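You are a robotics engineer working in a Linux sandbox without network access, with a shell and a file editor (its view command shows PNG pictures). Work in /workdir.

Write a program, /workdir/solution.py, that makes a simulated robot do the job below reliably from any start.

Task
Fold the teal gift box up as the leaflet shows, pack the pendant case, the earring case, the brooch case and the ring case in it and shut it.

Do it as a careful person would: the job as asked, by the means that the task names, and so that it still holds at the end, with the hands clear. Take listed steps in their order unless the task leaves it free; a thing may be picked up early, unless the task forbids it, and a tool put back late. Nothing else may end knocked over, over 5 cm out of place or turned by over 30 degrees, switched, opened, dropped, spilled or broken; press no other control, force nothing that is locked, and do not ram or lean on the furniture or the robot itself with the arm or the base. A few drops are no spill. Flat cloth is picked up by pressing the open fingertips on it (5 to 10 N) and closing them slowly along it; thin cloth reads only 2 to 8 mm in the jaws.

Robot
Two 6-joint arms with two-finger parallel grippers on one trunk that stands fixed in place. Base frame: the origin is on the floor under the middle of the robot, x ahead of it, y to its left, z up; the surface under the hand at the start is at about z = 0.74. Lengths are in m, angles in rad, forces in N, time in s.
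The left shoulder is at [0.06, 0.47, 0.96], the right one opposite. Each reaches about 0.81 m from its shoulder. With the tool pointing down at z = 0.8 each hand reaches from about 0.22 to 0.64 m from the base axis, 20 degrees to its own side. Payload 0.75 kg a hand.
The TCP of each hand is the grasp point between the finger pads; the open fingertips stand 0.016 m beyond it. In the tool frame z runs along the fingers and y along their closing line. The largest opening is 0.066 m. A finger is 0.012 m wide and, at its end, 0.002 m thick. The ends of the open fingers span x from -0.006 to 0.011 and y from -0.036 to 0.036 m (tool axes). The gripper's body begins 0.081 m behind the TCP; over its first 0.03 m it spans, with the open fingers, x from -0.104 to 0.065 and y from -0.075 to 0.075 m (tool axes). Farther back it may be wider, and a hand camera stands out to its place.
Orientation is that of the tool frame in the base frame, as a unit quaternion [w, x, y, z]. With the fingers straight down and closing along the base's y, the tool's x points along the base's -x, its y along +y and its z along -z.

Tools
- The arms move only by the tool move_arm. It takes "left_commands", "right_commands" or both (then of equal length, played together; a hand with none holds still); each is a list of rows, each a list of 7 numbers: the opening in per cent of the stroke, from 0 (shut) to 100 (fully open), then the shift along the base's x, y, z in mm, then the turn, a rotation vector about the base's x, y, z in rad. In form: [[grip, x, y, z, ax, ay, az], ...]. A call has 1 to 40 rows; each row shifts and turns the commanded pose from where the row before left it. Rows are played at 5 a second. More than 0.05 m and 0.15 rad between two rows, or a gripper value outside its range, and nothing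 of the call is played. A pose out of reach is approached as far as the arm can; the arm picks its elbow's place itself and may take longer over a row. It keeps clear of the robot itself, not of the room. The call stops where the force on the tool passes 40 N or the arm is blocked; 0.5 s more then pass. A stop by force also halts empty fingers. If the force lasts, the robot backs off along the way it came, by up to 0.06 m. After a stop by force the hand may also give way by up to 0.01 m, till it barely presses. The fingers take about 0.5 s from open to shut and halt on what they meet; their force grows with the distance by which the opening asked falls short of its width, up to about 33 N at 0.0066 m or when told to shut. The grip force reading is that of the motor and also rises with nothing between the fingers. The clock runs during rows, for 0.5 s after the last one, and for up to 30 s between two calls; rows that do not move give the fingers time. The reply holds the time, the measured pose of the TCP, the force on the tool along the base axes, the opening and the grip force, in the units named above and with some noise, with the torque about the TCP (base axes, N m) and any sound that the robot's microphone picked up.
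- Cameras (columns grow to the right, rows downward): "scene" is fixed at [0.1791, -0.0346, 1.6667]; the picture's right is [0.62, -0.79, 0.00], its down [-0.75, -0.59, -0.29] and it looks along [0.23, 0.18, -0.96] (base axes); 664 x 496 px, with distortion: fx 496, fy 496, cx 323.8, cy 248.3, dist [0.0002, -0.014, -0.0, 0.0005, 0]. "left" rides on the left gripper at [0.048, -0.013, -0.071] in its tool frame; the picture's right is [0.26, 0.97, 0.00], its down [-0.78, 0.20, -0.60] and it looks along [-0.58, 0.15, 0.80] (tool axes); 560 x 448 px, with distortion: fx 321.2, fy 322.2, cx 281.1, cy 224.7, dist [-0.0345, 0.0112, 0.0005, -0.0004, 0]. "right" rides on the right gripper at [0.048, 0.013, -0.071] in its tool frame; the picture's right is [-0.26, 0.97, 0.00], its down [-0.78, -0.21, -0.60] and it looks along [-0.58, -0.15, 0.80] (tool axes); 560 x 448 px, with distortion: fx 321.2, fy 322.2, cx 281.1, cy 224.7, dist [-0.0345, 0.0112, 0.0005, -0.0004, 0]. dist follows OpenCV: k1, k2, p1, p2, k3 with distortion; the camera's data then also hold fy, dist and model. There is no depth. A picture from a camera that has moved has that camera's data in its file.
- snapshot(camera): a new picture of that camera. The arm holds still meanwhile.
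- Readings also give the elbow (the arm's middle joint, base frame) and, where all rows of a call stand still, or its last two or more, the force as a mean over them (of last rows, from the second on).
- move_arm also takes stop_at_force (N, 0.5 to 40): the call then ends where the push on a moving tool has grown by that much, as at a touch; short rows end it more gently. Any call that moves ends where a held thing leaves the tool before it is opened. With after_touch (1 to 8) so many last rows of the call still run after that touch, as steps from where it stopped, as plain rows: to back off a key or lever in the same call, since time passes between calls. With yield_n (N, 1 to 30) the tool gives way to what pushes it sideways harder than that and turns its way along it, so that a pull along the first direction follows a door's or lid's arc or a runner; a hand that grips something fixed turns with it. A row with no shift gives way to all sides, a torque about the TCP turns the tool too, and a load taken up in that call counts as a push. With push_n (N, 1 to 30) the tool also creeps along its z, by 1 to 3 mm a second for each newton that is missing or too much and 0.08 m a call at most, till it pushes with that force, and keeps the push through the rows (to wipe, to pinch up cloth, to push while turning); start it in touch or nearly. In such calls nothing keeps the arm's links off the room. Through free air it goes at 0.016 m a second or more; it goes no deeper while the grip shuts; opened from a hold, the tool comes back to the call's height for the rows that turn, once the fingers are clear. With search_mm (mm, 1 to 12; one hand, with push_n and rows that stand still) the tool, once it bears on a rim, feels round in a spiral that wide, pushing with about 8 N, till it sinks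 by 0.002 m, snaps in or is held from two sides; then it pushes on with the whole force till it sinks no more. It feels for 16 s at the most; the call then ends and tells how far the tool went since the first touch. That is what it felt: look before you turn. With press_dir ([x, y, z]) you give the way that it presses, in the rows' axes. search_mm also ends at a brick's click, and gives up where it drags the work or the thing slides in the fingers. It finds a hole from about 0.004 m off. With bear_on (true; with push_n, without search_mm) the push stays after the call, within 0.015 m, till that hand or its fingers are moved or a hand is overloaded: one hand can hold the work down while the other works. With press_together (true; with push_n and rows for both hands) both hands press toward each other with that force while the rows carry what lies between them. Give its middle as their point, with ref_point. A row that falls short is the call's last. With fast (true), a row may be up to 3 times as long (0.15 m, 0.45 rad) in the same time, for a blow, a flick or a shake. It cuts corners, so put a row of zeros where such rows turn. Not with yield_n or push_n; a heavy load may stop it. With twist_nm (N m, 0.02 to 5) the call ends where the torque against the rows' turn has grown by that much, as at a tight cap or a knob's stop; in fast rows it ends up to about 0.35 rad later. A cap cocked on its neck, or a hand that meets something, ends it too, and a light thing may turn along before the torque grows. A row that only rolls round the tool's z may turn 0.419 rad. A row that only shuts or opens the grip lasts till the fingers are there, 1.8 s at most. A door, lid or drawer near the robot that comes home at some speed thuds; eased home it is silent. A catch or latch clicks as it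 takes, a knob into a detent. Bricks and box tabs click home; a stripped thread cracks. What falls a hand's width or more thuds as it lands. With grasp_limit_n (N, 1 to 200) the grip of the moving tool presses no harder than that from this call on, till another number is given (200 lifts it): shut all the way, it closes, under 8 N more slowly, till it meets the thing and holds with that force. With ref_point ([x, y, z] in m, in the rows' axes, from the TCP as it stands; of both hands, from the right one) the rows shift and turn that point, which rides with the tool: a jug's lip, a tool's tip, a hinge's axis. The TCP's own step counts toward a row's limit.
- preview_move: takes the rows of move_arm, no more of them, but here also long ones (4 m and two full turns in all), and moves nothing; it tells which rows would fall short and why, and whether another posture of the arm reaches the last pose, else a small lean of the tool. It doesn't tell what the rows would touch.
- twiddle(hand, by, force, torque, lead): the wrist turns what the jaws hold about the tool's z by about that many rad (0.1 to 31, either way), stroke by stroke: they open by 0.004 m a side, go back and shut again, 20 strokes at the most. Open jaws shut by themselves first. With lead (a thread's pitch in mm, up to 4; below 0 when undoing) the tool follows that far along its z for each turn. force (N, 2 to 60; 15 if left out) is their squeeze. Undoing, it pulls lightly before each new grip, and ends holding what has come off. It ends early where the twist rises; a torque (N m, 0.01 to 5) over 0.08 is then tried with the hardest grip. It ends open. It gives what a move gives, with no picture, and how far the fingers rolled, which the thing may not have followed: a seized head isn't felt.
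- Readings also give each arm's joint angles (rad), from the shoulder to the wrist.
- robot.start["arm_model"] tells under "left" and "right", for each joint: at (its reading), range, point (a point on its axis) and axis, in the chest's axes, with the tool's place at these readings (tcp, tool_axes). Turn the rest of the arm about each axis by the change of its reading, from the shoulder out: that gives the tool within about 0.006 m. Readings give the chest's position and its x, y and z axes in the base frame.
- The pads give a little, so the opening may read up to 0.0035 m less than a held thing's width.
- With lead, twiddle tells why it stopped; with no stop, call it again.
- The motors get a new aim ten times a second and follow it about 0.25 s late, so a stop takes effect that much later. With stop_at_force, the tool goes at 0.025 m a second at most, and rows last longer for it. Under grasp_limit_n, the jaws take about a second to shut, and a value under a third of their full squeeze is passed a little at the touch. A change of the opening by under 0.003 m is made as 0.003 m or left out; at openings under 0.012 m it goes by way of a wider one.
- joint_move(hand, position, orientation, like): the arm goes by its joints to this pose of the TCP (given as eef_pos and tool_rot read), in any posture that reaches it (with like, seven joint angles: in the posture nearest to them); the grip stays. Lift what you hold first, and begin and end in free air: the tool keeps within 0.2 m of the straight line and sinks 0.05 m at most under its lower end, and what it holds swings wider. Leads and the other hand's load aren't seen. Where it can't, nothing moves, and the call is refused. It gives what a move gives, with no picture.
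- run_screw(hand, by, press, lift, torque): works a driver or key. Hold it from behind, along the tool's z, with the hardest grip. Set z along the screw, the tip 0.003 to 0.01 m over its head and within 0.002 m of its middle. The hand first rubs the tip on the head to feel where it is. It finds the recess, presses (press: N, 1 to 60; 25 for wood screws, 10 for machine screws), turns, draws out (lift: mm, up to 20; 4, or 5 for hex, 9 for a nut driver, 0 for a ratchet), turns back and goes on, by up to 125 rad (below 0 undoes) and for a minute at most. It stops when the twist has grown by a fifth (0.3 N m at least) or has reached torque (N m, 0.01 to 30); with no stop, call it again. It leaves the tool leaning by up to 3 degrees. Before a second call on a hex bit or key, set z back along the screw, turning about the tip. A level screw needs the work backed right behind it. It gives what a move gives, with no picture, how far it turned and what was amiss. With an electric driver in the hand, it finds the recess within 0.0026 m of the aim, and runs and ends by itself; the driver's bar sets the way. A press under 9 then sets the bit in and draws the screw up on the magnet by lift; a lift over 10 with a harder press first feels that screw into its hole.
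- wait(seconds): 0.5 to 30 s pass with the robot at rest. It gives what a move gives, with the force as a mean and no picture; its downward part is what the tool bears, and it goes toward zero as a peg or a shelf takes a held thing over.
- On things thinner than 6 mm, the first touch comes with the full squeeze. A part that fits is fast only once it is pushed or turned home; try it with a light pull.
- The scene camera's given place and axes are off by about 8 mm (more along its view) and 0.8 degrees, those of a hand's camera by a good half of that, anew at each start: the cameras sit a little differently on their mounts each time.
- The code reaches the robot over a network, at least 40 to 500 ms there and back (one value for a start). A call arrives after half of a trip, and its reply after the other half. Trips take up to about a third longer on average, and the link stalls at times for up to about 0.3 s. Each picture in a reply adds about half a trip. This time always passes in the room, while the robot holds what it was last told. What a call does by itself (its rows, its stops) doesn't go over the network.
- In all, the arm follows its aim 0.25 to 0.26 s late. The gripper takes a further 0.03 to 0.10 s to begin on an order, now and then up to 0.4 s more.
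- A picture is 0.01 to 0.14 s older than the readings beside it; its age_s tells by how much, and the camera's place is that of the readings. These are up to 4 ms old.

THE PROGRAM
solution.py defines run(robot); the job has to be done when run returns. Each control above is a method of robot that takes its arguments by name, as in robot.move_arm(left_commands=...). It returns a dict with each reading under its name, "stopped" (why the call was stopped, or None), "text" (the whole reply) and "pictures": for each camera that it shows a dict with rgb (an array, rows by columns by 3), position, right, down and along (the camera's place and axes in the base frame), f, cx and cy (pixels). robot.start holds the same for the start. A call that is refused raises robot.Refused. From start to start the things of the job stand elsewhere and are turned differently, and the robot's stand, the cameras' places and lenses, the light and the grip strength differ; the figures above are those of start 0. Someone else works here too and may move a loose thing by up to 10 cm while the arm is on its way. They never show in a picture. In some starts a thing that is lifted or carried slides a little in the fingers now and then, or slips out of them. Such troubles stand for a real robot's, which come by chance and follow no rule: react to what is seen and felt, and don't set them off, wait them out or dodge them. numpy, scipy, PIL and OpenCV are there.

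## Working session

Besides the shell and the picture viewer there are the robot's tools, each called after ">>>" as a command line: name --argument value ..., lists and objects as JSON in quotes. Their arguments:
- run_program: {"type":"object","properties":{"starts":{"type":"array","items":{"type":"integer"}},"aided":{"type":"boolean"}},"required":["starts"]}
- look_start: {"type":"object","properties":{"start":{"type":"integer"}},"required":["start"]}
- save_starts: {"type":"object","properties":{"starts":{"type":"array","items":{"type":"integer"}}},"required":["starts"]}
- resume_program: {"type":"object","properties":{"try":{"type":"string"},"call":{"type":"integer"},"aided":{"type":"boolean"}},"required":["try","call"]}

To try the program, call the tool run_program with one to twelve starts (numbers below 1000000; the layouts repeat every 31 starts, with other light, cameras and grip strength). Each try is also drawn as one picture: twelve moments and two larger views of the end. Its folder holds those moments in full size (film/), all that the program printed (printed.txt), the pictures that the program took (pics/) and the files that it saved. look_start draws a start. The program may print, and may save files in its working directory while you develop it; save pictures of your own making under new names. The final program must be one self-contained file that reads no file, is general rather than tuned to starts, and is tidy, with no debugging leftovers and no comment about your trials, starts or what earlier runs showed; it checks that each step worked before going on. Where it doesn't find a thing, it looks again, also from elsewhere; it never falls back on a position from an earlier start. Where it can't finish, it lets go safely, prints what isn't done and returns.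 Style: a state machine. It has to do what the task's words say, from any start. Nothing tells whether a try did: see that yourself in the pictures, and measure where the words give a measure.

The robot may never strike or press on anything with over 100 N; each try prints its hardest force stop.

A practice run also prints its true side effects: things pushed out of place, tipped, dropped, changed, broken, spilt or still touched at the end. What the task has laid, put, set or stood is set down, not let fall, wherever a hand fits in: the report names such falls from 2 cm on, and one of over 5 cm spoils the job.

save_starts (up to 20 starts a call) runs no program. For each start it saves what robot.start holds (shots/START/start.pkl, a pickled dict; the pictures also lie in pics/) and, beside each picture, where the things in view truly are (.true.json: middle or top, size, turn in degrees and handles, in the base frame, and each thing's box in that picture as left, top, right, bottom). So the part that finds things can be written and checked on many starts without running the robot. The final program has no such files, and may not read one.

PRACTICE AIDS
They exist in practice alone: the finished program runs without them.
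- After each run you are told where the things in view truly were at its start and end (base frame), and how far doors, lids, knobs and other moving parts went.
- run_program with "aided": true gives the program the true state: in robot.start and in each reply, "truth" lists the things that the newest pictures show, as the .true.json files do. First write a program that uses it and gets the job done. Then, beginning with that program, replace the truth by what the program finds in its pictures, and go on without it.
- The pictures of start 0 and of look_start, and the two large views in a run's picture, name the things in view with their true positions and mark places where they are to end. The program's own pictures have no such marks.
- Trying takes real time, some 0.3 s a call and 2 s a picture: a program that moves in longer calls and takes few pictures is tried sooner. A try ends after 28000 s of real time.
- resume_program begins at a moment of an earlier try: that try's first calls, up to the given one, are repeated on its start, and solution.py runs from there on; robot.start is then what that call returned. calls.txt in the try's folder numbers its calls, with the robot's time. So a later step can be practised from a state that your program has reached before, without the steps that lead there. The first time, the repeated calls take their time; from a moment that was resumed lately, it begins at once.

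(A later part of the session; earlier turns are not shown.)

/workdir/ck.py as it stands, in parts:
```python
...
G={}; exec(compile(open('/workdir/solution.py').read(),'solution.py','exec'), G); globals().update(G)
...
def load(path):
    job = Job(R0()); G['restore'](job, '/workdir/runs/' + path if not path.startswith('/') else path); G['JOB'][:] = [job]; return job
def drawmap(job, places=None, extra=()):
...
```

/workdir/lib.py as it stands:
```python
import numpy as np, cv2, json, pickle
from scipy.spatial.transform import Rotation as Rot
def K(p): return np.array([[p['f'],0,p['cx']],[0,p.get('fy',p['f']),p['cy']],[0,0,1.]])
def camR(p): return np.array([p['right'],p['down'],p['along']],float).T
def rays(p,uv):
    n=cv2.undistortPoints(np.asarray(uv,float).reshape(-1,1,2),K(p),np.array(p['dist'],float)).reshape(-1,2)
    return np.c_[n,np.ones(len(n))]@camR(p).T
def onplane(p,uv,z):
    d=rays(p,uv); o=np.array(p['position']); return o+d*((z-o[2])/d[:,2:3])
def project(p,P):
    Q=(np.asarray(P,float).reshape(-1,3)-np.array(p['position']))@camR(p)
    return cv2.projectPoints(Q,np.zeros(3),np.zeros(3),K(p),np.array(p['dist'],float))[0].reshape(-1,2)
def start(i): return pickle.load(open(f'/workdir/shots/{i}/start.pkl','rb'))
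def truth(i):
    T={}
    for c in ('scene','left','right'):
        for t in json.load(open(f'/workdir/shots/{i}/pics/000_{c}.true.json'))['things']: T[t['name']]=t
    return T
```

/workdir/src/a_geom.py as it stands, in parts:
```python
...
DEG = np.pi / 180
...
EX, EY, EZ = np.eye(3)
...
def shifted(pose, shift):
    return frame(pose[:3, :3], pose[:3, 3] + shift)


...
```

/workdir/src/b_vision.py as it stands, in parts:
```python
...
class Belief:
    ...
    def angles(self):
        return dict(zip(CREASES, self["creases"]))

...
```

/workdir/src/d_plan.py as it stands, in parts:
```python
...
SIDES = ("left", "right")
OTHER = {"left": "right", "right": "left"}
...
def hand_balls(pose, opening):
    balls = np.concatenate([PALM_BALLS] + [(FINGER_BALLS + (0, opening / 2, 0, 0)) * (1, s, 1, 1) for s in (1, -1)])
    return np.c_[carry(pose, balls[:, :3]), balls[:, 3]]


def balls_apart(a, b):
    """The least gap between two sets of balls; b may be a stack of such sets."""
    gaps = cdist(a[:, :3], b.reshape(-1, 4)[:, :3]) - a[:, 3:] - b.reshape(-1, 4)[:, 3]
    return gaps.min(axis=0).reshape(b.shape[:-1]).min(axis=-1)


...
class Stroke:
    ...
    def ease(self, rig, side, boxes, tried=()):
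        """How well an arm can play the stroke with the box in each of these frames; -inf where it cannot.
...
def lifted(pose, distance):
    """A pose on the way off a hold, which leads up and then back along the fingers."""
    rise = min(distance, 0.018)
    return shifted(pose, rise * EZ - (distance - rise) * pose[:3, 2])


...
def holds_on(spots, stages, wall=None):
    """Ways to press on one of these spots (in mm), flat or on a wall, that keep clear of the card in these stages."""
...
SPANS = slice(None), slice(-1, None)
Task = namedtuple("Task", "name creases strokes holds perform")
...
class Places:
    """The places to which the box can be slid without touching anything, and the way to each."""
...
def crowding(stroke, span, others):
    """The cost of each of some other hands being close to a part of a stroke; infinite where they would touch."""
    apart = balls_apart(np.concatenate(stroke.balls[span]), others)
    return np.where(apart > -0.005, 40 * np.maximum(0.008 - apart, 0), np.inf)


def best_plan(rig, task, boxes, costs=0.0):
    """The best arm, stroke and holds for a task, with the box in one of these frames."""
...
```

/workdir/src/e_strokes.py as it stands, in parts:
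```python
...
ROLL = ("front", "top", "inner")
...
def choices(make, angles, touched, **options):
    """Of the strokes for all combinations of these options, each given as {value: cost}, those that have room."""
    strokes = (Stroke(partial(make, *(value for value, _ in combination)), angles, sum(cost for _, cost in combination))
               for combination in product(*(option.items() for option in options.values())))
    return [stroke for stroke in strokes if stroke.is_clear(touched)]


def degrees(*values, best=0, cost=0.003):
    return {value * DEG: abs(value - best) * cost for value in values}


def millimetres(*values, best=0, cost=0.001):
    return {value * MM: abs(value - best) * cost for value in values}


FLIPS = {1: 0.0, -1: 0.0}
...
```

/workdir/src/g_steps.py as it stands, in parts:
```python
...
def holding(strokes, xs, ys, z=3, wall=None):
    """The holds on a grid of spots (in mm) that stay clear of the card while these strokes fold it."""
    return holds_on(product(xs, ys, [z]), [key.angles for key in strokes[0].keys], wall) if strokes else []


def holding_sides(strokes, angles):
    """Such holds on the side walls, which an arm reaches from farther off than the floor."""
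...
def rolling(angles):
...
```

```bash
cd /workdir; cat src/b_vision.py | sed -n 95,400p
```

```text
    def angle(self, name):
        return float(self[name][0])

    def spread(self, name):
        return np.sqrt(np.diag(self.cov)[self.part[name]])

    def state(self):
        return self.mean.copy(), self.cov.copy()

    def restore(self, state):
        self.mean, self.cov = state[0].copy(), state[1].copy()

    def guess(self, name, value, spread):
        """Forget what was known of one part."""
        index = self.part[name]
        self.cov[index, :] = self.cov[:, index] = 0
        self.mean[index], self.cov[index, index] = value, np.square(spread)

    def loosen(self, name, spread):
        self.cov[self.part[name], self.part[name]] += np.square(spread)

    def disturb(self, shift, bend=0.0):
        """Allow for the box having slid, and for its standing panels having been bent."""
        self.loosen("place", [shift, shift, shift / 0.2])
        self.loosen("creases", bend * np.clip(abs(self["creases"]) / (20 * DEG), 0.2, 1) * ~np.isin(CREASES, self.locked))

    def lock_front(self):
        for name, angle in LATCHED.items():
            self.guess(name, angle * DEG, 0.5 * DEG)
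        self.locked = list(LATCHED)

    def box(self):
        (x, y, yaw), (z, pitch, roll) = self["place"], self["lift"]
        return frame(turn([pitch, roll, 0]) @ turn(yaw * EZ), (x, y, TABLE_Z + z))

    def angles(self):
        return dict(zip(CREASES, self["creases"]))

    def frames(self):
        return panel_frames(self.box(), self.angles())

    def tool(self, side, q):
        return self.chains[side].pose(q, self[side])

    def camera(self, picture):
        pose, side = picture.given, picture.camera
        error, jitter = self[side + " camera"], self["jitter"]
        if side != "scene":
            q = picture.joints[side]
            pose = self.tool(side, q) @ inverse(self.chains[side].pose(q)) @ pose
        return pose @ frame(turn(error[3:] + jitter[3:]), error[:3] + jitter[:3])

    def _twists(self, pose_of, names):
        """How a pose moves with each of these parts: rows of (shift at the origin, turn)."""
        twists, base = np.zeros((len(self.mean), 6)), inverse(pose_of())
        for i in np.concatenate([self.part[name] for name in names]):
            self.mean[i] += 1e-6
            step = (pose_of() @ base - np.eye(4)) / 1e-6
            self.mean[i] -= 1e-6
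            twists[i] = (*step[:3, 3], step[2, 1], step[0, 2], step[1, 0])
        return twists

    def hidden(self, picture, pose, margin, cases=True):
        """The pixels that the hands, the arms, the platform and the packed cases may cover."""
        mask, hulls = np.zeros((picture.height, picture.width), np.uint8), [PLATFORM]
        hulls += [points[ConvexHull(points).vertices]
                  for name, at in self.packed.items() if cases for points in [case_points(name, self.box() @ at)]]
        for side, q in picture.joints.items():
            tool, _, points = self.chains[side].links(q, self[side])
            hulls += [carry(tool, finger_hull(s, picture.openings[side])) for s in (1, -1)]
            hulls += [carry(tool, block(-30, 38, -30, 30, -10, 30))] * (side == self.loaded)
            if side != picture.camera:
                cube = block(-35, 35, -35, 35, -35, 35)
                hulls += [carry(tool, part) for part in PALM]
                hulls += [np.r_[points[i] + cube, points[i + 1] + cube] for i in (1, 2)]
        for hull in hulls:
            dense = hull[:, None, None] + np.linspace(0, 1, 9)[:, None] * (hull - hull[:, None])[:, :, None]
            pixels, depth = picture.pixels(pose, dense.reshape(-1, 3))
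            pixels = pixels[(depth > 0.012) & (abs(pixels) < 9000).all(axis=1)]
            if len(pixels) > 2:
                cv2.fillConvexPoly(mask, cv2.convexHull(pixels.astype(np.int32)), 1)
        return cv2.dilate(mask, np.ones((2 * margin + 1,) * 2, np.uint8)) > 0

    def box_edges(self, picture, hidden, panels=PANELS):
        """These panels' borders of teal that should show in a picture, and how they move with the estimate."""
        pose, frames = self.camera(picture), self.frames()
        points = np.concatenate([carry(frames[s.panel], s.points) for s in SOLIDS])
        tangents = np.concatenate([s.tangents @ frames[s.panel][:3, :3].T for s in SOLIDS])
        owners = np.concatenate([[s.panel] * len(s.points) for s in SOLIDS])
        pixels, depth = picture.pixels(pose, points)
        keep = np.flatnonzero((depth > 0.02) & picture.inside(pixels) & ~picture.at(hidden, pixels)
                              & np.isin(owners, list(panels)))
        points, owners, pixels, depth = points[keep], owners[keep], pixels[keep], depth[keep]
        along = picture.pixels(pose, points + MM * tangents[keep])[0] - pixels + 1e-9
        across = unit(along[:, ::-1] * (1, -1))
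        (near, behind), (far, ahead) = (cast(frames, pose[:3, 3], picture.rays(pose, pixels + s * across))
                                        for s in (-0.3, 0.3))
        nearest = np.minimum(near, far)
        keep = (behind != ahead) & (abs(nearest - depth) < 2.5 * MM)
        across[ahead] *= -1
        points, owners, pixels, across = points[keep], owners[keep], pixels[keep], across[keep]
        slopes = picture.slopes(pose, points, across)
        screws = np.c_[slopes, np.cross(points, slopes)]
        moving = ["jitter", picture.camera + " camera"] + [picture.camera] * (picture.camera != "scene")
        twists = self._twists(self.box, ["place", "lift"]) - self._twists(lambda: self.camera(picture), moving)
        jacobian = screws @ twists.T
        for name in CREASES:
            hinge = frames[name]
            axis, pivot = hinge[:3, :3] @ PANELS[name].axis, carry(hinge, PANELS[name].pivot)
            borne = np.isin(owners, borne_by([name]))
            jacobian[:, self.part[name][0]] = borne * (screws @ np.r_[np.cross(pivot, axis), axis])
        return pixels, across, jacobian

    def tip_edges(self, picture):
        """The outline of the camera's own fingertips, in the form that box_edges gives."""
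        side, pose = picture.camera, self.camera(picture)
        tool = self.tool(side, picture.joints[side])
        rows = []
        for s in (1, -1):
            flip, root = np.array([1, s, 1]), s * picture.openings[side] / 2 * EY
            for start, way, length, inward in self.TIP_LINES:
                for step in np.linspace(0, length, 8):
                    point = root + (start + step * unit(way)) * flip * MM
                    rows.append([point, point + unit(way) * flip * MM, point + np.array(inward) * flip * MM])
        points = carry(tool, rows)
        pixels, ahead, within = (picture.pixels(pose, points[:, i])[0] for i in range(3))
        across = unit((ahead - pixels)[:, ::-1] * (1, -1))
        across *= np.sign(((within - pixels) * across).sum(axis=1))[:, None]
        slopes = picture.slopes(pose, points[:, 0], across)
        twists = self._twists(lambda: self.camera(picture), [side + " camera"])
        return pixels, across, -np.c_[slopes, np.cross(points[:, 0], slopes)] @ twists.T

    def _fit(self, picture, image, edges, least, noise, nudge=0.0):
        """Pull the estimate onto the picture's edges. Returns the miss of each edge point, in pixels."""
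        prior, known = self.mean.copy(), np.linalg.inv(self.cov)
        doubt, information, self.mean = self.cov, known, prior + nudge
        for i in range(8):
            pixels, across, jacobian = edges()
            if len(pixels) < 8:
                self.mean = prior
                return np.full(len(pixels), np.inf)
            sway = np.sqrt(np.einsum("ij,jk,ik->i", jacobian, self.cov, jacobian)) * 0.6 ** i
            sway = np.maximum(sway, np.sqrt(np.einsum("ij,jk,ik->i", jacobian, doubt, jacobian)))
            reach = np.clip(2.5 * sway + 2, 2.5, 35)
            offset, found = picture.falling_edges(image, pixels, across, reach, least)
            step = np.zeros(len(prior))
            for softness in (0.6, 0.4, 0.25, 0.2):
                miss = (offset - jacobian @ step) / np.maximum(softness * reach, 0.6)
                weight = found / (1 + miss ** 2) ** 1.5 / (noise * np.maximum(1, reach / 6)) ** 2
                information = known + jacobian.T @ (jacobian * weight[:, None])
                step = np.linalg.solve(information, jacobian.T @ (weight * offset) + known @ (prior - self.mean))
            self.mean = self.mean + step
            doubt = np.linalg.inv(information)
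        self.cov = (doubt + doubt.T) / 2
        return np.where(found, abs(offset - jacobian @ step), np.inf)

    def fit_tips(self, picture):
        """Learn from the fingertips how the hand's camera sits. Returns whether they showed."""
        self.guess("jitter", 0, self.JITTER)
        light = picture.rgb.max(axis=2)
        finger = np.percentile(light[picture.height // 2:], 20)
        light = 40 * np.log(np.minimum(light, 2.5 * finger + 25) + 10)
        before, nudge = self.state(), np.zeros(len(self.mean))
        for across, along in product((0, -5, 5), (0, 7, -7, 14, -14)):
            nudge[self.part[picture.camera + " camera"][:3]] = across * MM, 0, along * MM
            if np.mean(self._fit(picture, light, lambda: self.tip_edges(picture), 4, 1.0, nudge) < 1.2) > 0.82:
                return True
            self.restore(before)
        return False

    def agreement(self, picture, panels):
        """How many edge points of these panels show in a picture where they are expected, and of how many."""
        pose = self.camera(picture)
        pixels, across, _ = self.box_edges(picture, self.hidden(picture, pose, 7), panels)
        if not len(pixels):
            return 0, 0
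        allowed = 1 + 0.5 * MM * picture.focal[0] / gap(pose, self.box())[0]
        offset, found = picture.falling_edges(picture.teal, pixels, across, np.full(len(pixels), allowed + 1),
                                              0.12 * picture.level)
        return (found & (abs(offset) < allowed)).sum(), len(pixels)

    def fit_box(self, picture, without=()):
        """Learn from the box's edges, those of some panels left out; a picture that disagrees teaches nothing."""
        before, panels = self.state(), [name for name in PANELS if name not in without]
        self.guess("jitter", 0, self.JITTER)
        hidden = self.hidden(picture, self.camera(picture), 7)
        self._fit(picture, picture.teal, lambda: self.box_edges(picture, hidden, panels), 0.12 * picture.level, 0.9)
        pose, frames = self.camera(picture), self.frames()
        pixels = np.argwhere(~hidden[::8, ::8])[:, ::-1] * 8.0
        depth, teal = cast(frames, pose[:3, 3], picture.rays(pose, pixels))
        teal &= depth < cast(frames, pose[:3, 3], picture.rays(pose, pixels), [s for s in SOLIDS if s.panel in without])[0]
        good, count = self.agreement(picture, panels)
        covered = picture.at(picture.is_teal, pixels[teal]).sum() / max(teal.sum(), 1)
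        self.quality = good, count, covered
        if good >= max(20, 0.6 * count) and covered > 0.77:
            return True
        self.restore(before)
        return False

    def scan(self, picture, creases):
        """The angles of some creases that best explain a picture.

        Each comes with its leads over any angle far from it and over the believed one, as shares of the panel's size
        in the picture.
        """
        pose, box, angles = self.camera(picture), self.box(), self.angles()
        moving = [s for s in SOLIDS if s.panel in borne_by(with_top(dict.fromkeys(creases, 0.0)))]
        fine, coarse = np.arange(0, 97 if "back" in creases else 136, 3) * DEG, np.arange(0, 91, 18) * DEG
        grid = list(product(*[coarse] * len(creases)))

        def frames(state):
            return panel_frames(box, {**angles, **with_top(dict(zip(creases, state)))})

        swept = [carry(frames(state)[s.panel], s.vertices) for state in grid + [fine[-1:]] for s in moving]
        pixels = np.clip(picture.pixels(pose, np.concatenate(swept))[0], -4000, 4000)
        region = cv2.fillConvexPoly(np.zeros(picture.teal.shape, np.uint8), cv2.convexHull(pixels.astype(np.int32)), 1)
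        pixels = np.argwhere((cv2.dilate(region, np.ones((9, 9), np.uint8)) > 0) & ~self.hidden(picture, pose, 7))[:, ::-1]
        stride = max(1.0, len(pixels) / 8000)
        pixels = pixels[np.random.default_rng(0).permutation(len(pixels))[:8000]]
        rays, evidence = picture.rays(pose, pixels), stride * picture.at(picture.evidence, pixels)
        behind, teal_behind = cast(self.frames(), pose[:3, 3], rays, [s for s in SOLIDS if s not in moving])

        def score(state):
            depth, teal = cast(frames(state), pose[:3, 3], rays, moving)
            return evidence @ np.where(depth < behind, teal, teal_behind)

        state, leads = list(max([[angles[name] for name in creases]] + grid, key=score)), {}
        for i in list(range(len(creases))) * min(len(creases), 2):
            scores = np.array([score(state[:i] + [angle] + state[i + 1:]) for angle in fine])
            state[i] = fine[scores.argmax()]
            solid = next(s for s in moving if s.panel == creases[i])
            depth = picture.pixels(pose, carry(frames(state)[solid.panel], solid.vertices))[1].mean()
            size = ConvexHull(solid.corners).volume * picture.focal.prod() / depth ** 2
            rivals = abs(fine - state[i]) > 13 * DEG, abs(fine - np.clip(angles[creases[i]], 0, fine[-1])) < 7 * DEG
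            leads[creases[i]] = [(scores.max() - scores[rival].max()) / size for rival in rivals]
        return {name: (angle, *leads[name]) for name, angle in zip(creases, state)}

    def outline_score(self, looks, place, angles):
        """How well the blank's silhouette covers the teal of some pictures and nothing else."""
        frames = panel_frames(placed(place), angles)
        corners = np.concatenate([carry(frames[s.panel], s.vertices[len(s.corners):]) for s in SOLIDS])
        score = 0.0
        for picture, pose, evidence in looks:
            pixels = np.clip(picture.pixels(pose, corners)[0], -4000, 4000) * (16 / self.COARSE) - 7
            mask = np.zeros(evidence.shape, np.uint8)
            for polygon in np.split(pixels.astype(np.int32), OUTLINE_ENDS):
                cv2.fillConvexPoly(mask, polygon, 1, shift=4)
            score += cv2.mean(evidence, mask)[0] * cv2.countNonZero(mask)
        return score

    def search(self, pictures, reach, creases=()):
        """Find a box that is too far from the estimate for its edges to be told apart."""
        looks = []
        for picture in pictures:
            pose = self.camera(picture)
            evidence = np.where(picture.is_teal, 1.0, -1.0) * ~self.hidden(picture, pose, 4)
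            looks.append((picture, pose, cv2.resize(evidence, None, fx=1 / self.COARSE, fy=1 / self.COARSE,
                                                    interpolation=cv2.INTER_AREA)))

        def score(state):
            return self.outline_score(looks, state[:3], {**self.angles(), **dict(zip(creases, state[3:]))})

        now = np.r_[self["place"], [self.angle(name) for name in creases]]
        steps = np.r_[0.025, 0.025, 15 * DEG, [20 * DEG] * len(creases)]
        counts = np.round(np.array([reach[0], reach[0], reach[1]]) / steps[:3]).astype(int)
        grid = [now + steps * np.r_[cell, np.zeros(len(creases))] for cell in product(*(range(-n, n + 1) for n in counts))]
        ends = []
        for state in sorted(grid, key=score)[-3:]:
            best = score(state)
            for size in (1, 0.5, 0.25, 0.12):
                for _ in range(8):
                    value, trial = max(((score(state + move), tuple(state + move))
                                        for move in np.r_[np.diag(steps), -np.diag(steps)] * size))
                    if value <= best:
                        break
                    best, state = value, np.array(trial)
            ends.append((best, tuple(state)))
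        state = max(ends)[1]
        self.guess("place", state[:3], [0.006, 0.006, 0.04])
        for name, angle in zip(creases, state[3:]):
            self.guess(name, angle, 6 * DEG)


def find_blank(belief, pictures):
    """The flat blank's place (x, y, yaw) from the teal in some pictures."""
    cell = 5 * MM
    xs, ys = np.meshgrid(np.arange(-0.1, 0.95, cell), np.arange(-0.5, 0.8, cell))
    ground = np.c_[xs.ravel(), ys.ravel(), np.full(xs.size, TABLE_Z + CARD)]
    votes, looks = np.zeros(xs.size), np.zeros(xs.size)
    for picture in pictures:
        pose = belief.camera(picture)
        pixels, depth = picture.pixels(pose, ground)
        teal = picture.at(picture.is_teal, pixels)
        dark = picture.at(picture.rgb.max(axis=2), pixels) < 0.45 * np.percentile(picture.rgb.max(axis=2), 75)
        seen = (depth > 0.05) & picture.inside(pixels) & (teal | ~dark)
        seen &= ~picture.at(belief.hidden(picture, pose, 4), pixels)
        votes += seen * np.where(teal, 1.0, -1.0)
        looks += seen
    evidence = (votes / np.maximum(looks, 1)).reshape(xs.shape).astype(np.float32)
    half, best = 58, (-np.inf, None)
    for yaw in np.arange(0, 360, 3) * DEG:
        shape = np.zeros((2 * half + 1,) * 2, np.uint8)
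        for solid in SOLIDS:
            corners = solid.corners @ turn(yaw * EZ)[:2, :2].T / cell + half
            cv2.fillConvexPoly(shape, np.round(corners * 16).astype(np.int32), 1, shift=4)
        template = 2.0 * shape - cv2.dilate(shape, np.ones((5, 5), np.uint8))
```

```bash
cd /workdir; cat ck.py; cat mont.py; ls runs/080_start10 | head -30; python3 mont.py m.jpg 3 0.9 runs/080_start10/o251.jpg runs/080_start10/o254.jpg runs/080_start10/o257.jpg
```

```text
import sys, pickle, numpy as np, cv2, time
G={}; exec(compile(open('/workdir/solution.py').read(),'solution.py','exec'), G); globals().update(G)
import lib
class R0:
    def __init__(s): s.start = lib.start(0); s.n = 0; s.truth = {}; s.Refused = RuntimeError
def load(path):
    job = Job(R0()); G['restore'](job, '/workdir/runs/' + path if not path.startswith('/') else path); G['JOB'][:] = [job]; return job
def drawmap(job, places=None, extra=()):
    rig = job.rig; room = rig.room; k = 3
    im = np.full(room.SHAPE + (3,), 255, np.uint8); im[~room.bare.reshape(room.SHAPE)] = 200
    im[room.distances < 0] = (120, 120, 120); im[room.heights > 0.1] //= 2
    im = cv2.resize(im, None, fx=k, fy=k, interpolation=cv2.INTER_NEAREST)
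    def px(p): q = (np.asarray(p)[..., :2] - room.CORNER) / room.CELL * k; return np.round(q[..., ::-1]).astype(np.int32)
    def box(B, col):
        fr = panel_frames(B, rig.belief.angles())
        for s in SOLIDS: cv2.polylines(im, [px(carry(fr[s.panel], s.vertices[:len(s.corners)]))], True, col, 1)
    if places is not None:
        for b in places.boxes: cv2.circle(im, tuple(px(b[:3, 3]).tolist()), 2, (0, 160, 255), -1)
    box(rig.belief.box(), (128, 128, 0))
    for B in extra: box(B, (0, 0, 255))
    for n, p in room.cases.items(): cv2.circle(im, tuple(px(p).tolist()), 8, (0, 0, 200), 1)
    cv2.line(im, tuple(px(np.array([BODY_X, -1])).tolist()), tuple(px(np.array([BODY_X, 1])).tolist()), (255, 0, 0), 1)
    return im[::-1, ::-1][90:-60, 90:-270]
import sys,cv2,numpy as np,os
def mont(files,out,cols=3,scale=1.0,rot=False):
    ims=[]
    for f in files:
        im=cv2.imread(f) if isinstance(f,str) else f
        if rot and isinstance(f,str) and 'scene' not in f and '/film/' not in f: im=cv2.rotate(im,cv2.ROTATE_180)
        h=int(448*scale); w=int(600*scale)
        s=min(h/im.shape[0],w/im.shape[1]); im=cv2.resize(im,None,fx=s,fy=s,interpolation=cv2.INTER_AREA if s<1 else cv2.INTER_CUBIC)
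        c=np.zeros((h,w,3),np.uint8); c[:im.shape[0],:im.shape[1]]=im[:h,:w]
        if isinstance(f,str): cv2.putText(c,os.path.basename(f)[:-4],(4,16),0,0.55,(0,255,255),1)
        ims.append(c)
    while len(ims)%cols: ims.append(np.zeros_like(ims[0]))
    cv2.imwrite(out,np.vstack([np.hstack(ims[i:i+cols]) for i in range(0,len(ims),cols)]))
if __name__=='__main__':
    mont(sys.argv[4:],sys.argv[1],int(sys.argv[2]),float(sys.argv[3]))
calls.pkl
calls.txt
ck_107.pkl
ck_126.pkl
ck_151.pkl
ck_162.pkl
ck_181.pkl
ck_192.pkl
ck_211.pkl
ck_234.pkl
ck_257.pkl
ck_268.pkl
ck_28.pkl
ck_296.pkl
ck_309.pkl
ck_336.pkl
ck_346.pkl
ck_374.pkl
ck_387.pkl
ck_398.pkl
ck_425.pkl
ck_47.pkl
ck_66.pkl
ck_87.pkl
film
film.png
log.txt
o005.jpg
o007.jpg
o010.jpg
```

View /workdir/m.jpg

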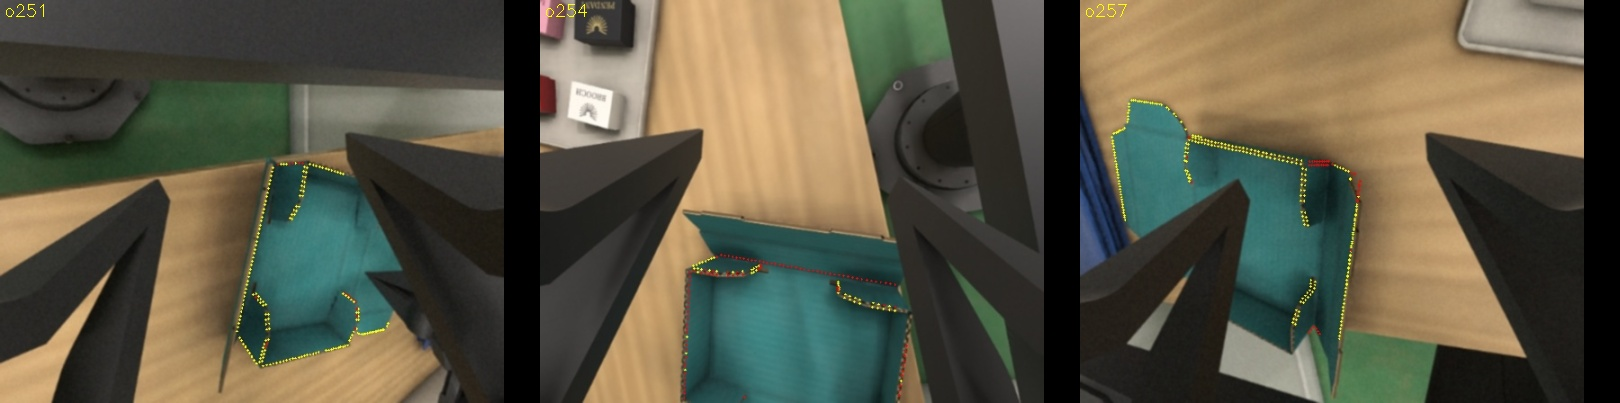

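```bash
cd /workdir; cat > t60.py <<'E'
from ck import *
ims=[]
for p in sys.argv[1:]:
    job=load(p); rig=job.rig; A=rig.belief.angles()
    print(p, {k:round(v/DEG) for k,v in A.items()}, rig.belief['place']*(1000,1000,1/DEG))
    t=rolling(A); print(len(t.strokes), [len(h) for h in t.holds])
    P=Places(rig,0.002); print('places',len(P.boxes), 'yaw range', np.round(P.places[tuple(P.cells.T)].min(0)*(1000,1000,1/DEG)), np.round(P.places[tuple(P.cells.T)].max(0)*(1000,1000,1/DEG)))
    b=best_plan(rig,t,P.boxes,P.costs); print(b.score)
    ims.append(drawmap(job,P))
cv2.imwrite('m.jpg',np.hstack(ims))
E
ls runs/080_start18/ck_* runs/080_start22/ck_* | tr '\n' ' '; python3 t60.py 080_start18/ck_381.pkl 080_start22/ck_321.pkl
```

```text
runs/080_start18/ck_104.pkl runs/080_start18/ck_122.pkl runs/080_start18/ck_143.pkl runs/080_start18/ck_160.pkl runs/080_start18/ck_178.pkl runs/080_start18/ck_195.pkl runs/080_start18/ck_206.pkl runs/080_start18/ck_225.pkl runs/080_start18/ck_236.pkl runs/080_start18/ck_255.pkl runs/080_start18/ck_27.pkl runs/080_start18/ck_280.pkl runs/080_start18/ck_291.pkl runs/080_start18/ck_302.pkl runs/080_start18/ck_313.pkl runs/080_start18/ck_334.pkl runs/080_start18/ck_346.pkl runs/080_start18/ck_356.pkl runs/080_start18/ck_371.pkl runs/080_start18/ck_381.pkl runs/080_start18/ck_391.pkl runs/080_start18/ck_401.pkl runs/080_start18/ck_411.pkl runs/080_start18/ck_50.pkl runs/080_start18/ck_68.pkl runs/080_start18/ck_79.pkl runs/080_start18/ck_92.pkl runs/080_start22/ck_100.pkl runs/080_start22/ck_111.pkl runs/080_start22/ck_130.pkl runs/080_start22/ck_148.pkl runs/080_start22/ck_166.pkl runs/080_start22/ck_184.pkl runs/080_start22/ck_195.pkl runs/080_start22/ck_214.pkl runs/080_start22/ck_238.pkl runs/080_start22/ck_249.pkl runs/080_start22/ck_267.pkl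 runs/080_start22/ck_279.pkl runs/080_start22/ck_29.pkl runs/080_start22/ck_290.pkl runs/080_start22/ck_300.pkl runs/080_start22/ck_311.pkl runs/080_start22/ck_321.pkl runs/080_start22/ck_331.pkl runs/080_start22/ck_341.pkl runs/080_start22/ck_351.pkl runs/080_start22/ck_49.pkl runs/080_start22/ck_68.pkl runs/080_start22/ck_80.pkl 080_start18/ck_381.pkl {'front': 30, 'top': 17, 'inner': 39, 'back': 0, 'lid': 0, 'flap': 0, 'right side': 80, 'right front ear': 85, 'right back ear': 86, 'right wing': 0, 'left side': 82, 'left front ear': 88, 'left back ear': 87, 'left wing': 1} [331.7 236.9   2.2]
50 [141, 126]
places 5441 yaw range [ 302.  102. -188.] [557. 417. 192.]
-inf
080_start22/ck_321.pkl {'front': 28, 'top': 16, 'inner': 49, 'back': -1, 'lid': 1, 'flap': 0, 'right side': 80, 'right front ear': 86, 'right back ear': 86, 'right wing': 1, 'left side': 84, 'left front ear': 88, 'left back ear': 91, 'left wing': 2} [358.4 215.8   6.8]
50 [146, 126]
places 3717 yaw range [ 298.  156. -183.] [553. 411. 197.]
-inf
```

View /workdir/m.jpg

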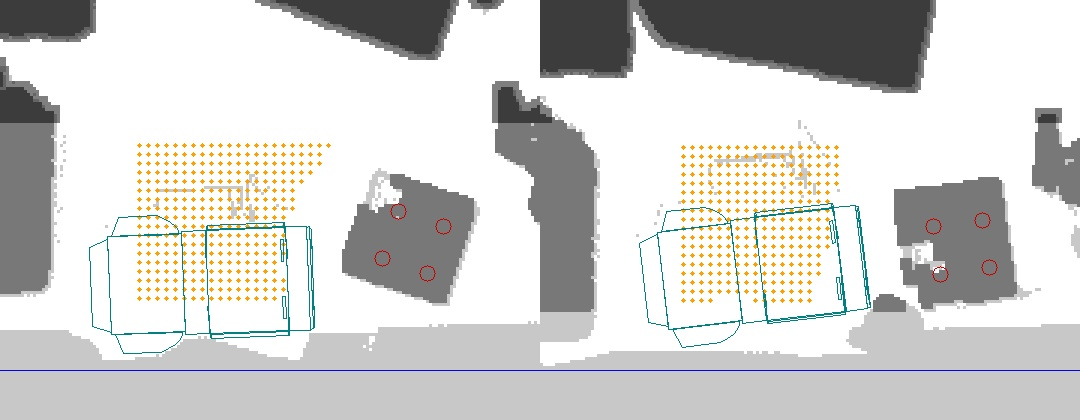

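```bash
cd /workdir; cat > t61.py <<'E'
from ck import *
job=load(sys.argv[1]); rig=job.rig; A=rig.belief.angles()
t=rolling(A)
P=Places(rig,0.002); boxes=P.boxes; pl=P.places[tuple(P.cells.T)]
balls = [np.array([np.concatenate(hold.balls) for hold in holds]) for holds in t.holds]
above = [hand_balls(shifted(lifted(hold.poses[0], 0.04), 0.02 * EZ), 0) for hold in t.holds[1]]
b1=np.concatenate([balls[1], above], axis=1)
for side in SIDES:
    o=OTHER[side]
    E=np.array([s.ease(rig,side,boxes) for s in t.strokes])
    H0=np.array([s.ease(rig,o,boxes) for s in t.holds[0]]); H1=np.array([s.ease(rig,o,boxes) for s in t.holds[1]])
    f=np.isfinite
    print(side,'stroke',f(E).any(0).sum(),'h0',f(H0).any(0).sum(),'h1',f(H1).any(0).sum(),'s&h0',(f(E).any(0)&f(H0).any(0)).sum(),'s&h1',(f(E).any(0)&f(H1).any(0)).sum(),'all',(f(E).any(0)&f(H0).any(0)&f(H1).any(0)).sum())
    C0=np.array([crowding(s,SPANS[0],balls[0]) for s in t.strokes]); C1=np.array([crowding(s,SPANS[1],b1) for s in t.strokes]); C1b=np.array([crowding(s,SPANS[1],balls[1]) for s in t.strokes])
    ok0=(f(C0).astype(int)@f(H0).astype(int))>0; ok1=(f(C1).astype(int)@f(H1).astype(int))>0; ok1b=(f(C1b).astype(int)@f(H1).astype(int))>0
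    print('  crowd: s&h0',(f(E)&ok0).any(0).sum(),'s&h1',(f(E)&ok1).any(0).sum(),'s&h1 (no approach)',(f(E)&ok1b).any(0).sum(),'all',(f(E)&ok0&ok1).any(0).sum(),(f(E)&ok0&ok1b).any(0).sum())
    for nm,m in (('s&h0',(f(E)&ok0).any(0)),('s&h1',(f(E)&ok1).any(0)),('all',(f(E)&ok0&ok1).any(0))):
        if m.any(): print('  ',nm,np.round(pl[m].min(0)*(1000,1000,1/DEG)),np.round(pl[m].max(0)*(1000,1000,1/DEG)))
E
python3 t61.py 080_start18/ck_381.pkl; python3 t61.py 080_start22/ck_321.pkl; sed -n 1,60p po.py; grep -h "inner wall down" runs/080_start*/log.txt | grep PLAN | cut -c1-220 | awk 'NF>0' | grep -E "\]  *$" | sort -u | head -20
```

```text
left stroke 4044 h0 15 h1 1124 s&h0 0 s&h1 881 all 0
  crowd: s&h0 0 s&h1 583 s&h1 (no approach) 664 all 0 0
   s&h1 [ 302.  117. -118.] [557. 282.  32.]
right stroke 0 h0 5441 h1 4885 s&h0 0 s&h1 0 all 0
  crowd: s&h0 0 s&h1 0 s&h1 (no approach) 0 all 0 0
left stroke 2559 h0 8 h1 816 s&h0 1 s&h1 660 all 1
  crowd: s&h0 0 s&h1 324 s&h1 (no approach) 396 all 0 0
   s&h1 [ 313.  171. -113.] [508. 291.  27.]
right stroke 0 h0 3717 h1 3301 s&h0 0 s&h1 0 all 0
  crowd: s&h0 0 s&h1 0 s&h1 (no approach) 0 all 0 0
# planning only, over layouts, with nominal outcomes
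from ck import *
import os
CACHE = {}
def cached(mk):
    if mk.func.__name__ == 'packing': return mk
    ang = mk.args[-1]; key = (mk.func.__name__, mk.args[:-1], tuple(round(a / DEG) for a in ang.values()))
    def f():
        if key not in CACHE: CACHE[key] = mk()
        return CACHE[key]
    return f
def setup(i):
    path = '/tmp/po_%d.pkl' % i
    r = R0(); r.start = lib.start(i); job = Job(r); rig = job.rig; B = rig.belief; room = rig.room
    if not os.path.exists(path):
        pics = [rig.picture(c, r.start) for c in ('left', 'right', 'scene')]
        B.guess('place', find_blank(B, pics), [0.02, 0.02, 0.06]); [B.fit_box(p) for p in pics]
        for p in pics: room.see(B, p)
        G['_find_case'] and None
        T = {**lib.truth(i)}; cases = {}
        for n in CASES:
            if n in T: cases[n] = np.r_[T[n]['centre'][:2], T[n]['yaw'] * DEG]
        ks = list(cases); assert len(ks) >= 3, (i, ks)
        if len(ks) == 3:
            m = [n for n in CASES if n not in cases][0]; N = list(CASES); j = N.index(m); opp = N[3 - j]
            cases[m] = sum(cases[n] for n in ks if n != opp) - cases[opp]; cases[m][2] = cases[opp][2]
        c = np.mean([p[:2] for p in cases.values()], axis=0); d = cases['earring case'][:2] - cases['pendant case'][:2] + cases['ring case'][:2] - cases['brooch case'][:2]
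        loc = carry(inverse(placed([*c, np.arctan2(d[1], d[0])])), room.cells)
        tray = (abs(loc[:, :2]) < 0.08).all(axis=1)
        x, y = room.cells[:, :2].T; ty = T.get('polishing cloth', {}).get('centre', [0.458, -0.37]); 
        room.bare |= (x < ty[0] + 0.17) & (y > ty[1] + 0.13) & (y < ty[1] + 0.8); room.bare &= ~tray
        pickle.dump((B['place'], room.bare, cases), open(path, 'wb'))
    place, room.bare, room.cases = pickle.load(open(path, 'rb')); rig.belief.__init__(); B.guess('place', place, 0.001); room.measure()
    for h in rig.hands.values(): h.chain = B.chains[h.side]
    return job
AFTER = {'side': 82, 'ear': 86, 'wing': 98, 'flap': 65, 'back': 30}
def apply(job, P):
    B = job.rig.belief; n = P.task.name; c = P.task.creases
    def put(**k):
        for a, v in k.items(): B.guess(a, v * DEG, 0.01)
    if n.startswith('lift'): put(**{c[0]: 20}) if c[0] != 'inner' else put(front=8, top=8, inner=14)
    elif n == 'fold the front up': put(front=38, top=10, inner=14)
    elif n.startswith('crease'): put(front=32, top=14, inner=44)
    elif 'inner wall down' in n: B.lock_front()
    elif n.startswith('pack'): B.packed[n[9:]] = P.stroke.make.args[0]
    elif n.startswith('shut'): put(back=87, lid=94, flap=86)
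    else:
        put(**{c[0]: AFTER[kind_of(c[0])]})
        if 'side' in c[0]: put(**{c[0].replace('side', 'front ear'): -8, c[0].replace('side', 'back ear'): -8})
def abbr(n):
    w = n.split(); s = ' '.join(w[2:]).replace(' up', '').replace(' in', '') if w[0] != 'pack' else w[2][:1]
    return {'lift': '^', 'fold': '', 'crease': 'crimp', 'raise': '', 'pack': '+', 'shut': 'shut'}[w[0]] + {'the': ''}.get(s, SHORT.get(s, 'roll' if 'down' in s else 'bk' if 'back' in s else '' if w[0] in ('crease', 'shut') else s))
def play(i, stop=None, verbose=False):
    job = setup(i); G['JOB'][:] = [job]; rig = job.rig; G['locate'] = lambda *a: None; out = []; hauls = 0; t = time.time(); worst = 1
    for _ in range(60):
        steps = [cached(m) for m in job.open_steps()]
        if not steps: break
        if stop and stop in steps[0]().name: return job
        try: P, way = G['_plan_any'](rig, steps, job.content() if hasattr(job, 'content') else (0.05 if job.hauls == 0 else -1))
        except Trouble as e: out.append('FAIL ' + str(e)[23:]); break
254 PLAN 1s fold the inner wall down left 0.13 [0.03, 0.559, 0.524, 1.0] [([96, 4, 40], [0.0, 0.175, 0.0, -1.0]), ([70, -56, 62], [0.785, -0.524, 3.142])]  
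262 PLAN 1s fold the inner wall down right 0.18 [-0.03, 0.559, 0.0, -1.0] [([-92, 10, 41], [0.0, 0.0, 0.384, 1.0]), ([-70, -56, 62], [0.785, -2.618, 3.142])]  
264 PLAN 1s fold the inner wall down left 0.18 [0.03, 0.559, 0.524, 1.0] [([95, -4, 41], [0.0, 0.175, 0.0, 1.0]), ([70, -56, 62], [0.785, -0.524, 3.142])]  
268 PLAN 1s fold the inner wall down right 0.14 [-0.015, 0.559, -0.262, -1.0] [([-92, 4, 41], [0.0, 0.0, 0.0, 1.0]), ([-71, -58, 62], [0.785, -2.094, 3.142])]  
270 PLAN 1s fold the inner wall down left 0.09 [0.03, 0.559, 0.524, 1.0] [([95, 8, 43], [0.0, 0.175, -0.733, 1.0]), ([70, -56, 62], [0.785, -0.524, 3.142])]  
273 PLAN 1s fold the inner wall down right 0.21 [-0.03, 0.559, -0.262, 1.0] [([-92, 29, 41], [0.025, 0.0, 0.0, 1.0]), ([-80, -61, 56], [0.96, -2.094, 4.712])]  
274 PLAN 1s fold the inner wall down left 0.16 [0.03, 0.559, 0.524, 1.0] [([96, 4, 41], [0.0, 0.175, 0.0, -1.0]), ([70, -56, 62], [0.785, -0.524, 3.142])]  
289 PLAN 1s fold the inner wall down right 0.15 [-0.03, 0.559, -0.262, -1.0] [([-92, 4, 41], [0.0, 0.0, 0.0, 1.0]), ([-71, -58, 62], [0.785, -2.094, 3.142])]  
299 PLAN 1s fold the inner wall down left 0.16 [0.03, 0.559, 0.524, 1.0] [([93, -4, 41], [0.0, 0.175, 0.0, 1.0]), ([70, -56, 62], [0.785, -0.524, 3.142])]  
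304 PLAN 1s fold the inner wall down right 0.10 [-0.03, 0.559, 0.0, -1.0] [([-92, 2, 44], [0.0, 0.0, 0.384, -1.0]), ([-71, -58, 62], [0.785, -2.356, 3.142])]  
309 PLAN 1s fold the inner wall down right 0.09 [-0.03, 0.559, -0.262, 1.0] [([-94, 10, 40], [0.0, 0.0, 0.384, 1.0]), ([-77, -53, 56], [0.96, -2.618, 4.712])]  
312 PLAN 1s fold the inner wall down right 0.03 [-0.03, 0.559, -0.524, 1.0] [([-91, 4, 42], [0.0, 0.0, 0.0, 1.0]), ([-72, -59, 62], [0.785, -1.833, 3.142])]  
324 PLAN 1s fold the inner wall down left 0.12 [0.0, 0.559, 0.524, 1.0] [([97, -4, 40], [0.0, 0.175, 0.0, 1.0]), ([70, -56, 62], [0.785, -0.524, 3.142])]  
332 PLAN 1s fold the inner wall down left 0.09 [0.015, 0.559, 0.524, 1.0] [([95, -4, 41], [0.0, 0.175, 0.0, 1.0]), ([72, -58, 61], [0.96, -0.524, 3.142])]  
334 PLAN 1s fold the inner wall down right 0.12 [-0.03, 0.559, -0.262, 1.0] [([-92, 29, 41], [0.025, 0.0, 0.0, 1.0]), ([-77, -53, 56], [0.96, -2.618, 4.712])]  
346 PLAN 1s fold the inner wall down right 0.08 [-0.03, 0.559, -0.262, -1.0] [([-92, -4, 41], [0.0, 0.0, 0.0, -1.0]), ([-71, -58, 62], [0.785, -2.356, 3.142])]  
355 PLAN 1s fold the inner wall down left 0.06 [0.0, 0.559, 0.524, 1.0] [([95, 2, 43], [0.0, 0.175, -0.384, 1.0]), ([72, -58, 61], [0.96, -0.524, 3.142])]  
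364 PLAN 1s fold the inner wall down left 0.11 [0.03, 0.559, 0.524, 1.0] [([96, 4, 41], [0.0, 0.175, 0.0, -1.0]), ([70, -56, 62], [0.785, -0.524, 3.142])]  
371 PLAN 1s fold the inner wall down left 0.07 [0.0, 0.559, 0.524, 1.0] [([96, 4, 41], [0.0, 0.175, 0.0, -1.0]), ([74, -59, 57], [0.785, -0.524, 4.712])]  
383 PLAN 4s fold the inner wall down right 0.03 [-0.03, 0.559, -0.524, -1.0] [([-92, -4, 41], [0.0, 0.0, 0.0, -1.0]), ([-72, -65, 58], [0.785, -1.833, 1.571])]  
```

```bash
cd /workdir; cat > t62.py <<'E'
from ck import *
from collections import Counter
G['TILTS'][:] = [(0, 0), *product((22, 33, 43), range(0, 360, 20))]
for path in sys.argv[1:]:
  job=load(path); rig=job.rig; A=rig.belief.angles()
  t=rolling(A)
  P=Places(rig,0.002); pl=P.places[tuple(P.cells.T)]; boxes=P.boxes
  f=np.isfinite; side='left'; o='right'
  E=np.array([s.ease(rig,side,boxes) for s in t.strokes]); H1=np.array([s.ease(rig,o,boxes) for s in t.holds[1]])
  b1=np.array([np.concatenate(hold.balls) for hold in t.holds[1]])
  C1=np.array([crowding(s,SPANS[1],b1) for s in t.strokes]); ok1=(f(C1).astype(int)@f(H1).astype(int))>0
  m=(f(E)&ok1).any(0); E=E[:,m]; ok1=ok1[:,m]; boxes=boxes[m]; pl=pl[m]
  holds=holding(t.strokes,(0,25,50,70),(0,25,48))+holding(t.strokes,(0,40,70),(80,))
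  H=np.array([s.ease(rig,o,boxes) for s in holds]); b0=np.array([np.concatenate(h.balls) for h in holds])
  C0=np.array([crowding(s,SPANS[0],b0) for s in t.strokes])
  print(path,len(holds),m.sum(),'reachable',f(H).any(0).sum())
  out=[]
  for i,h in enumerate(holds):
    if not f(H[i]).any(): continue
    sc=np.where(ok1,0.6*E,-np.inf)+0.4*(H[i][None]-C0[:,i][:,None]); j=np.unravel_index(sc.argmax(),sc.shape)
    a=h.make.args; ap=max(balls_apart(np.concatenate(s.balls),b0[i][None])[0] for k,s in enumerate(t.strokes) if (f(E[k])&f(H[i])).any()) if (f(E).any(0)&f(H[i])).any() else -1
    out.append((round(sc.max(),2),round(ap*1000),f(sc).any(0).sum(),f(H[i]).sum(),tuple((a[0]*1000).round()),[round(x/DEG) for x in a[1:]],np.round(pl[j[1]]*(1000,1000,1/DEG))))
  for r in sorted(out,key=lambda r:r[:2],reverse=True)[:14]: print(r)
E
time python3 t62.py 080_start18/ck_381.pkl 080_start22/ck_321.pkl 2>&1 | sed 's/np.float64//g; s/np.int64//g'
```

```text
080_start18/ck_381.pkl 597 664 reachable 0
080_start22/ck_321.pkl 639 396 reachable 0
real	0m14.256s
user	0m13.927s
sys	0m0.519s
```

```bash
cd /workdir; sed -n '/^class Chain/,/^def /p' src/a_geom.py | head -90; cat > t63.py <<'E'
from ck import *
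def rolling2(angles,pit,us):
    ears = ["left front ear", "right front ear"]
    strokes = choices(roll_keys, angles, [*ROLL, *ears], u=millimetres(*us), lean=degrees(32, best=32), pitch=degrees(*pit,cost=0.006), flip=FLIPS)
    on_top = holds_on(product((-68, 68), [-60], [46.5]), [strokes[0].keys[-1].angles], "front") if strokes else []
    holds = holding(strokes, (0, -25, 25), [48]) + holding_sides(strokes, angles)
    return Task("fold the inner wall down", ["front", "inner"], strokes, [holds, on_top], roll)
num = lambda m: [round(float(a), 3) for a in m.args if isinstance(a, (int, float))]
for path in sys.argv[1:]:
  job=load(path); rig=job.rig; A=rig.belief.angles()
  P=Places(rig,0.002); pl=P.places[tuple(P.cells.T)]
  for pit,us in (((0,-15,15,-30,30,-42,42),(0,-15,15,-30,30)),((0,-15,15,-30,30),(0,-15,15,-30,30,-45,45)),((0,-30,30,-42,42),(0,-30,30,-45,45))):
    t=rolling2(A,pit,us); b=best_plan(rig,t,P.boxes,P.costs)
    print(path,pit[-1],us[-1],len(t.strokes),round(b.score,2), b.side, b.stroke and num(b.stroke.make), b.stroke and np.round(pl[b.index]*(1000,1000,1/DEG)), b.stroke and P.costs[b.index])
E
time python3 t63.py 080_start18/ck_381.pkl 080_start22/ck_321.pkl
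```

```text
class Chain:
    """Kinematics of one arm, with the small errors that set it apart from its readings.

    The errors are: six joint offsets, a shift of the shoulder, two link lengths and two sags.
    """

    ERRORS = np.array([0.03] * 6 + [0.003] * 3 + [0.001] * 2 + [0.0005] * 2)
    UPPER = np.array([0.05955, 0.0, 0.3])
    FORE, HAND, REACH = 0.3, 0.1998, 0.597
    EASY = np.array([-3.054, -1.815, 0.4, -3.054, 0.15, -3.054])
    HIGH = np.array([3.054, 1.221, 3.106, 3.054, 2.199, 3.054])

    def __init__(self, side):
        self.sign = -1 if side == "left" else 1
        self.shoulder = np.array([0.06, -0.47 * self.sign, 0.96])

    def links(self, q, errors=None):
        """The tool's pose, the joints' axes and a point on each of them."""
        shoulder, upper, fore, s = self.shoulder, self.UPPER, self.FORE, self.sign
        if errors is not None:
            q = q + errors[:6]
            q[1:3] += errors[11:13] * self.weight_torques(q)
            shoulder, upper, fore = shoulder + errors[6:9], upper + errors[9] * EZ, fore + errors[10]
        waist = turn(s * q[0] * EZ)
        elbow = shoulder + waist @ turn(q[1] * EY) @ upper
        arm = waist @ turn((q[1] + q[2]) * EY)
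        wrist = elbow + fore * arm[:, 2]
        rolled = arm @ turn(s * q[3] * EZ)
        tool = rolled @ turn(q[4] * EY) @ turn(s * q[5] * EZ)
        axes = np.array([s * EZ, waist[:, 1], waist[:, 1], s * arm[:, 2], rolled[:, 1], s * tool[:, 2]])
        points = np.array([shoulder, shoulder, elbow, wrist, wrist, wrist])
        return frame(tool, wrist + self.HAND * tool[:, 2]), axes, points

    def pose(self, q, errors=None):
        return self.links(q, errors)[0]

    def weight_torques(self, q):
        """Roughly what the arm's own weight puts on shoulder and elbow, in N m."""
        upper = 0.05955 * np.cos(q[1]) + 0.3 * np.sin(q[1])
        slope = q[1] + q[2]
        hand = np.sin(slope) * np.cos(q[4]) + np.cos(slope) * np.sin(q[4]) * np.cos(q[3])
        elbow = 3.6 * np.sin(slope) + 0.58 * hand
        return np.array([21.2 * upper + elbow, elbow])

    def joints(self, pose, errors=None):
        """The joint readings at which the tool has this pose (or each of many); NaN where it is out of reach."""
        q, aim = self._solve(pose), pose
        for _ in range(3 if errors is not None else 0):
            if np.isfinite(q).all():
                aim = aim @ inverse(self.pose(q, errors)) @ pose
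                q = self._solve(aim)
        return q

    def _solve(self, pose):
        x, y, z = np.moveaxis(pose[..., :3, 3] - self.HAND * pose[..., :3, 2] - self.shoulder, -1, 0)
        upper, crank = np.linalg.norm(self.UPPER), np.arctan2(self.UPPER[0], self.UPPER[2])
        cos_bend = (x * x + y * y + z * z - upper ** 2 - self.FORE ** 2) / (2 * upper * self.FORE)
        bend, heading = np.arccos(np.where(abs(cos_bend) <= 1, cos_bend, np.nan)), np.arctan2(y, x)
        lean = np.arctan2(np.hypot(x, y), z) - np.arctan2(self.FORE * np.sin(bend), upper + self.FORE * cos_bend)
        cos, sin = (f(np.stack([heading, lean + bend]))[..., None] for f in (np.cos, np.sin))
        out = cos[0] * pose[..., 0, :3] + sin[0] * pose[..., 1, :3]
        across = cos[0] * pose[..., 1, :3] - sin[0] * pose[..., 0, :3]
        under, along = cos[1] * out - sin[1] * pose[..., 2, :3], sin[1] * out + cos[1] * pose[..., 2, :3]
        s = self.sign
        return np.stack([s * heading, lean - crank, bend + crank, s * np.arctan2(across[..., 2], under[..., 2]),
                         np.arccos(np.clip(along[..., 2], -1, 1)), s * np.arctan2(along[..., 1], -along[..., 0])], -1)

    def room(self, q):
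        """How far a posture (or each of many) is from the joint limits, a stretched elbow and a straight wrist."""
        return np.nan_to_num(np.minimum(q - self.EASY, self.HIGH - q).min(axis=-1), nan=-1.0)

    def allows(self, path, margin=0.03):
        """Whether the arm can pass through these postures, if only just."""
        return np.all((path > self.EASY - (0, 0, 0.13, 0, 0.13, 0) + margin) & (path < self.HIGH - margin))


STROKE = 0.066
TIP = np.array([4.0, 0.0, 16.0]) * MM      # the middle of the shut fingertips in the tool frame


def finger_hull(side, opening):
080_start18/ck_381.pkl 42 30 54 -inf None None None None
080_start18/ck_381.pkl 30 45 69 -0.17 right [-0.045, 0.559, -0.524, 1.0] [452. 162. -98.] 0.3
080_start18/ck_381.pkl 42 45 31 -0.17 right [-0.045, 0.559, -0.524, 1.0] [452. 162. -98.] 0.3
080_start22/ck_321.pkl 42 30 54 -inf None None None None
080_start22/ck_321.pkl 30 45 69 -inf None None None None
080_start22/ck_321.pkl 42 45 31 -inf None None None None
real	0m33.867s
user	0m32.058s
sys	0m1.083s
```

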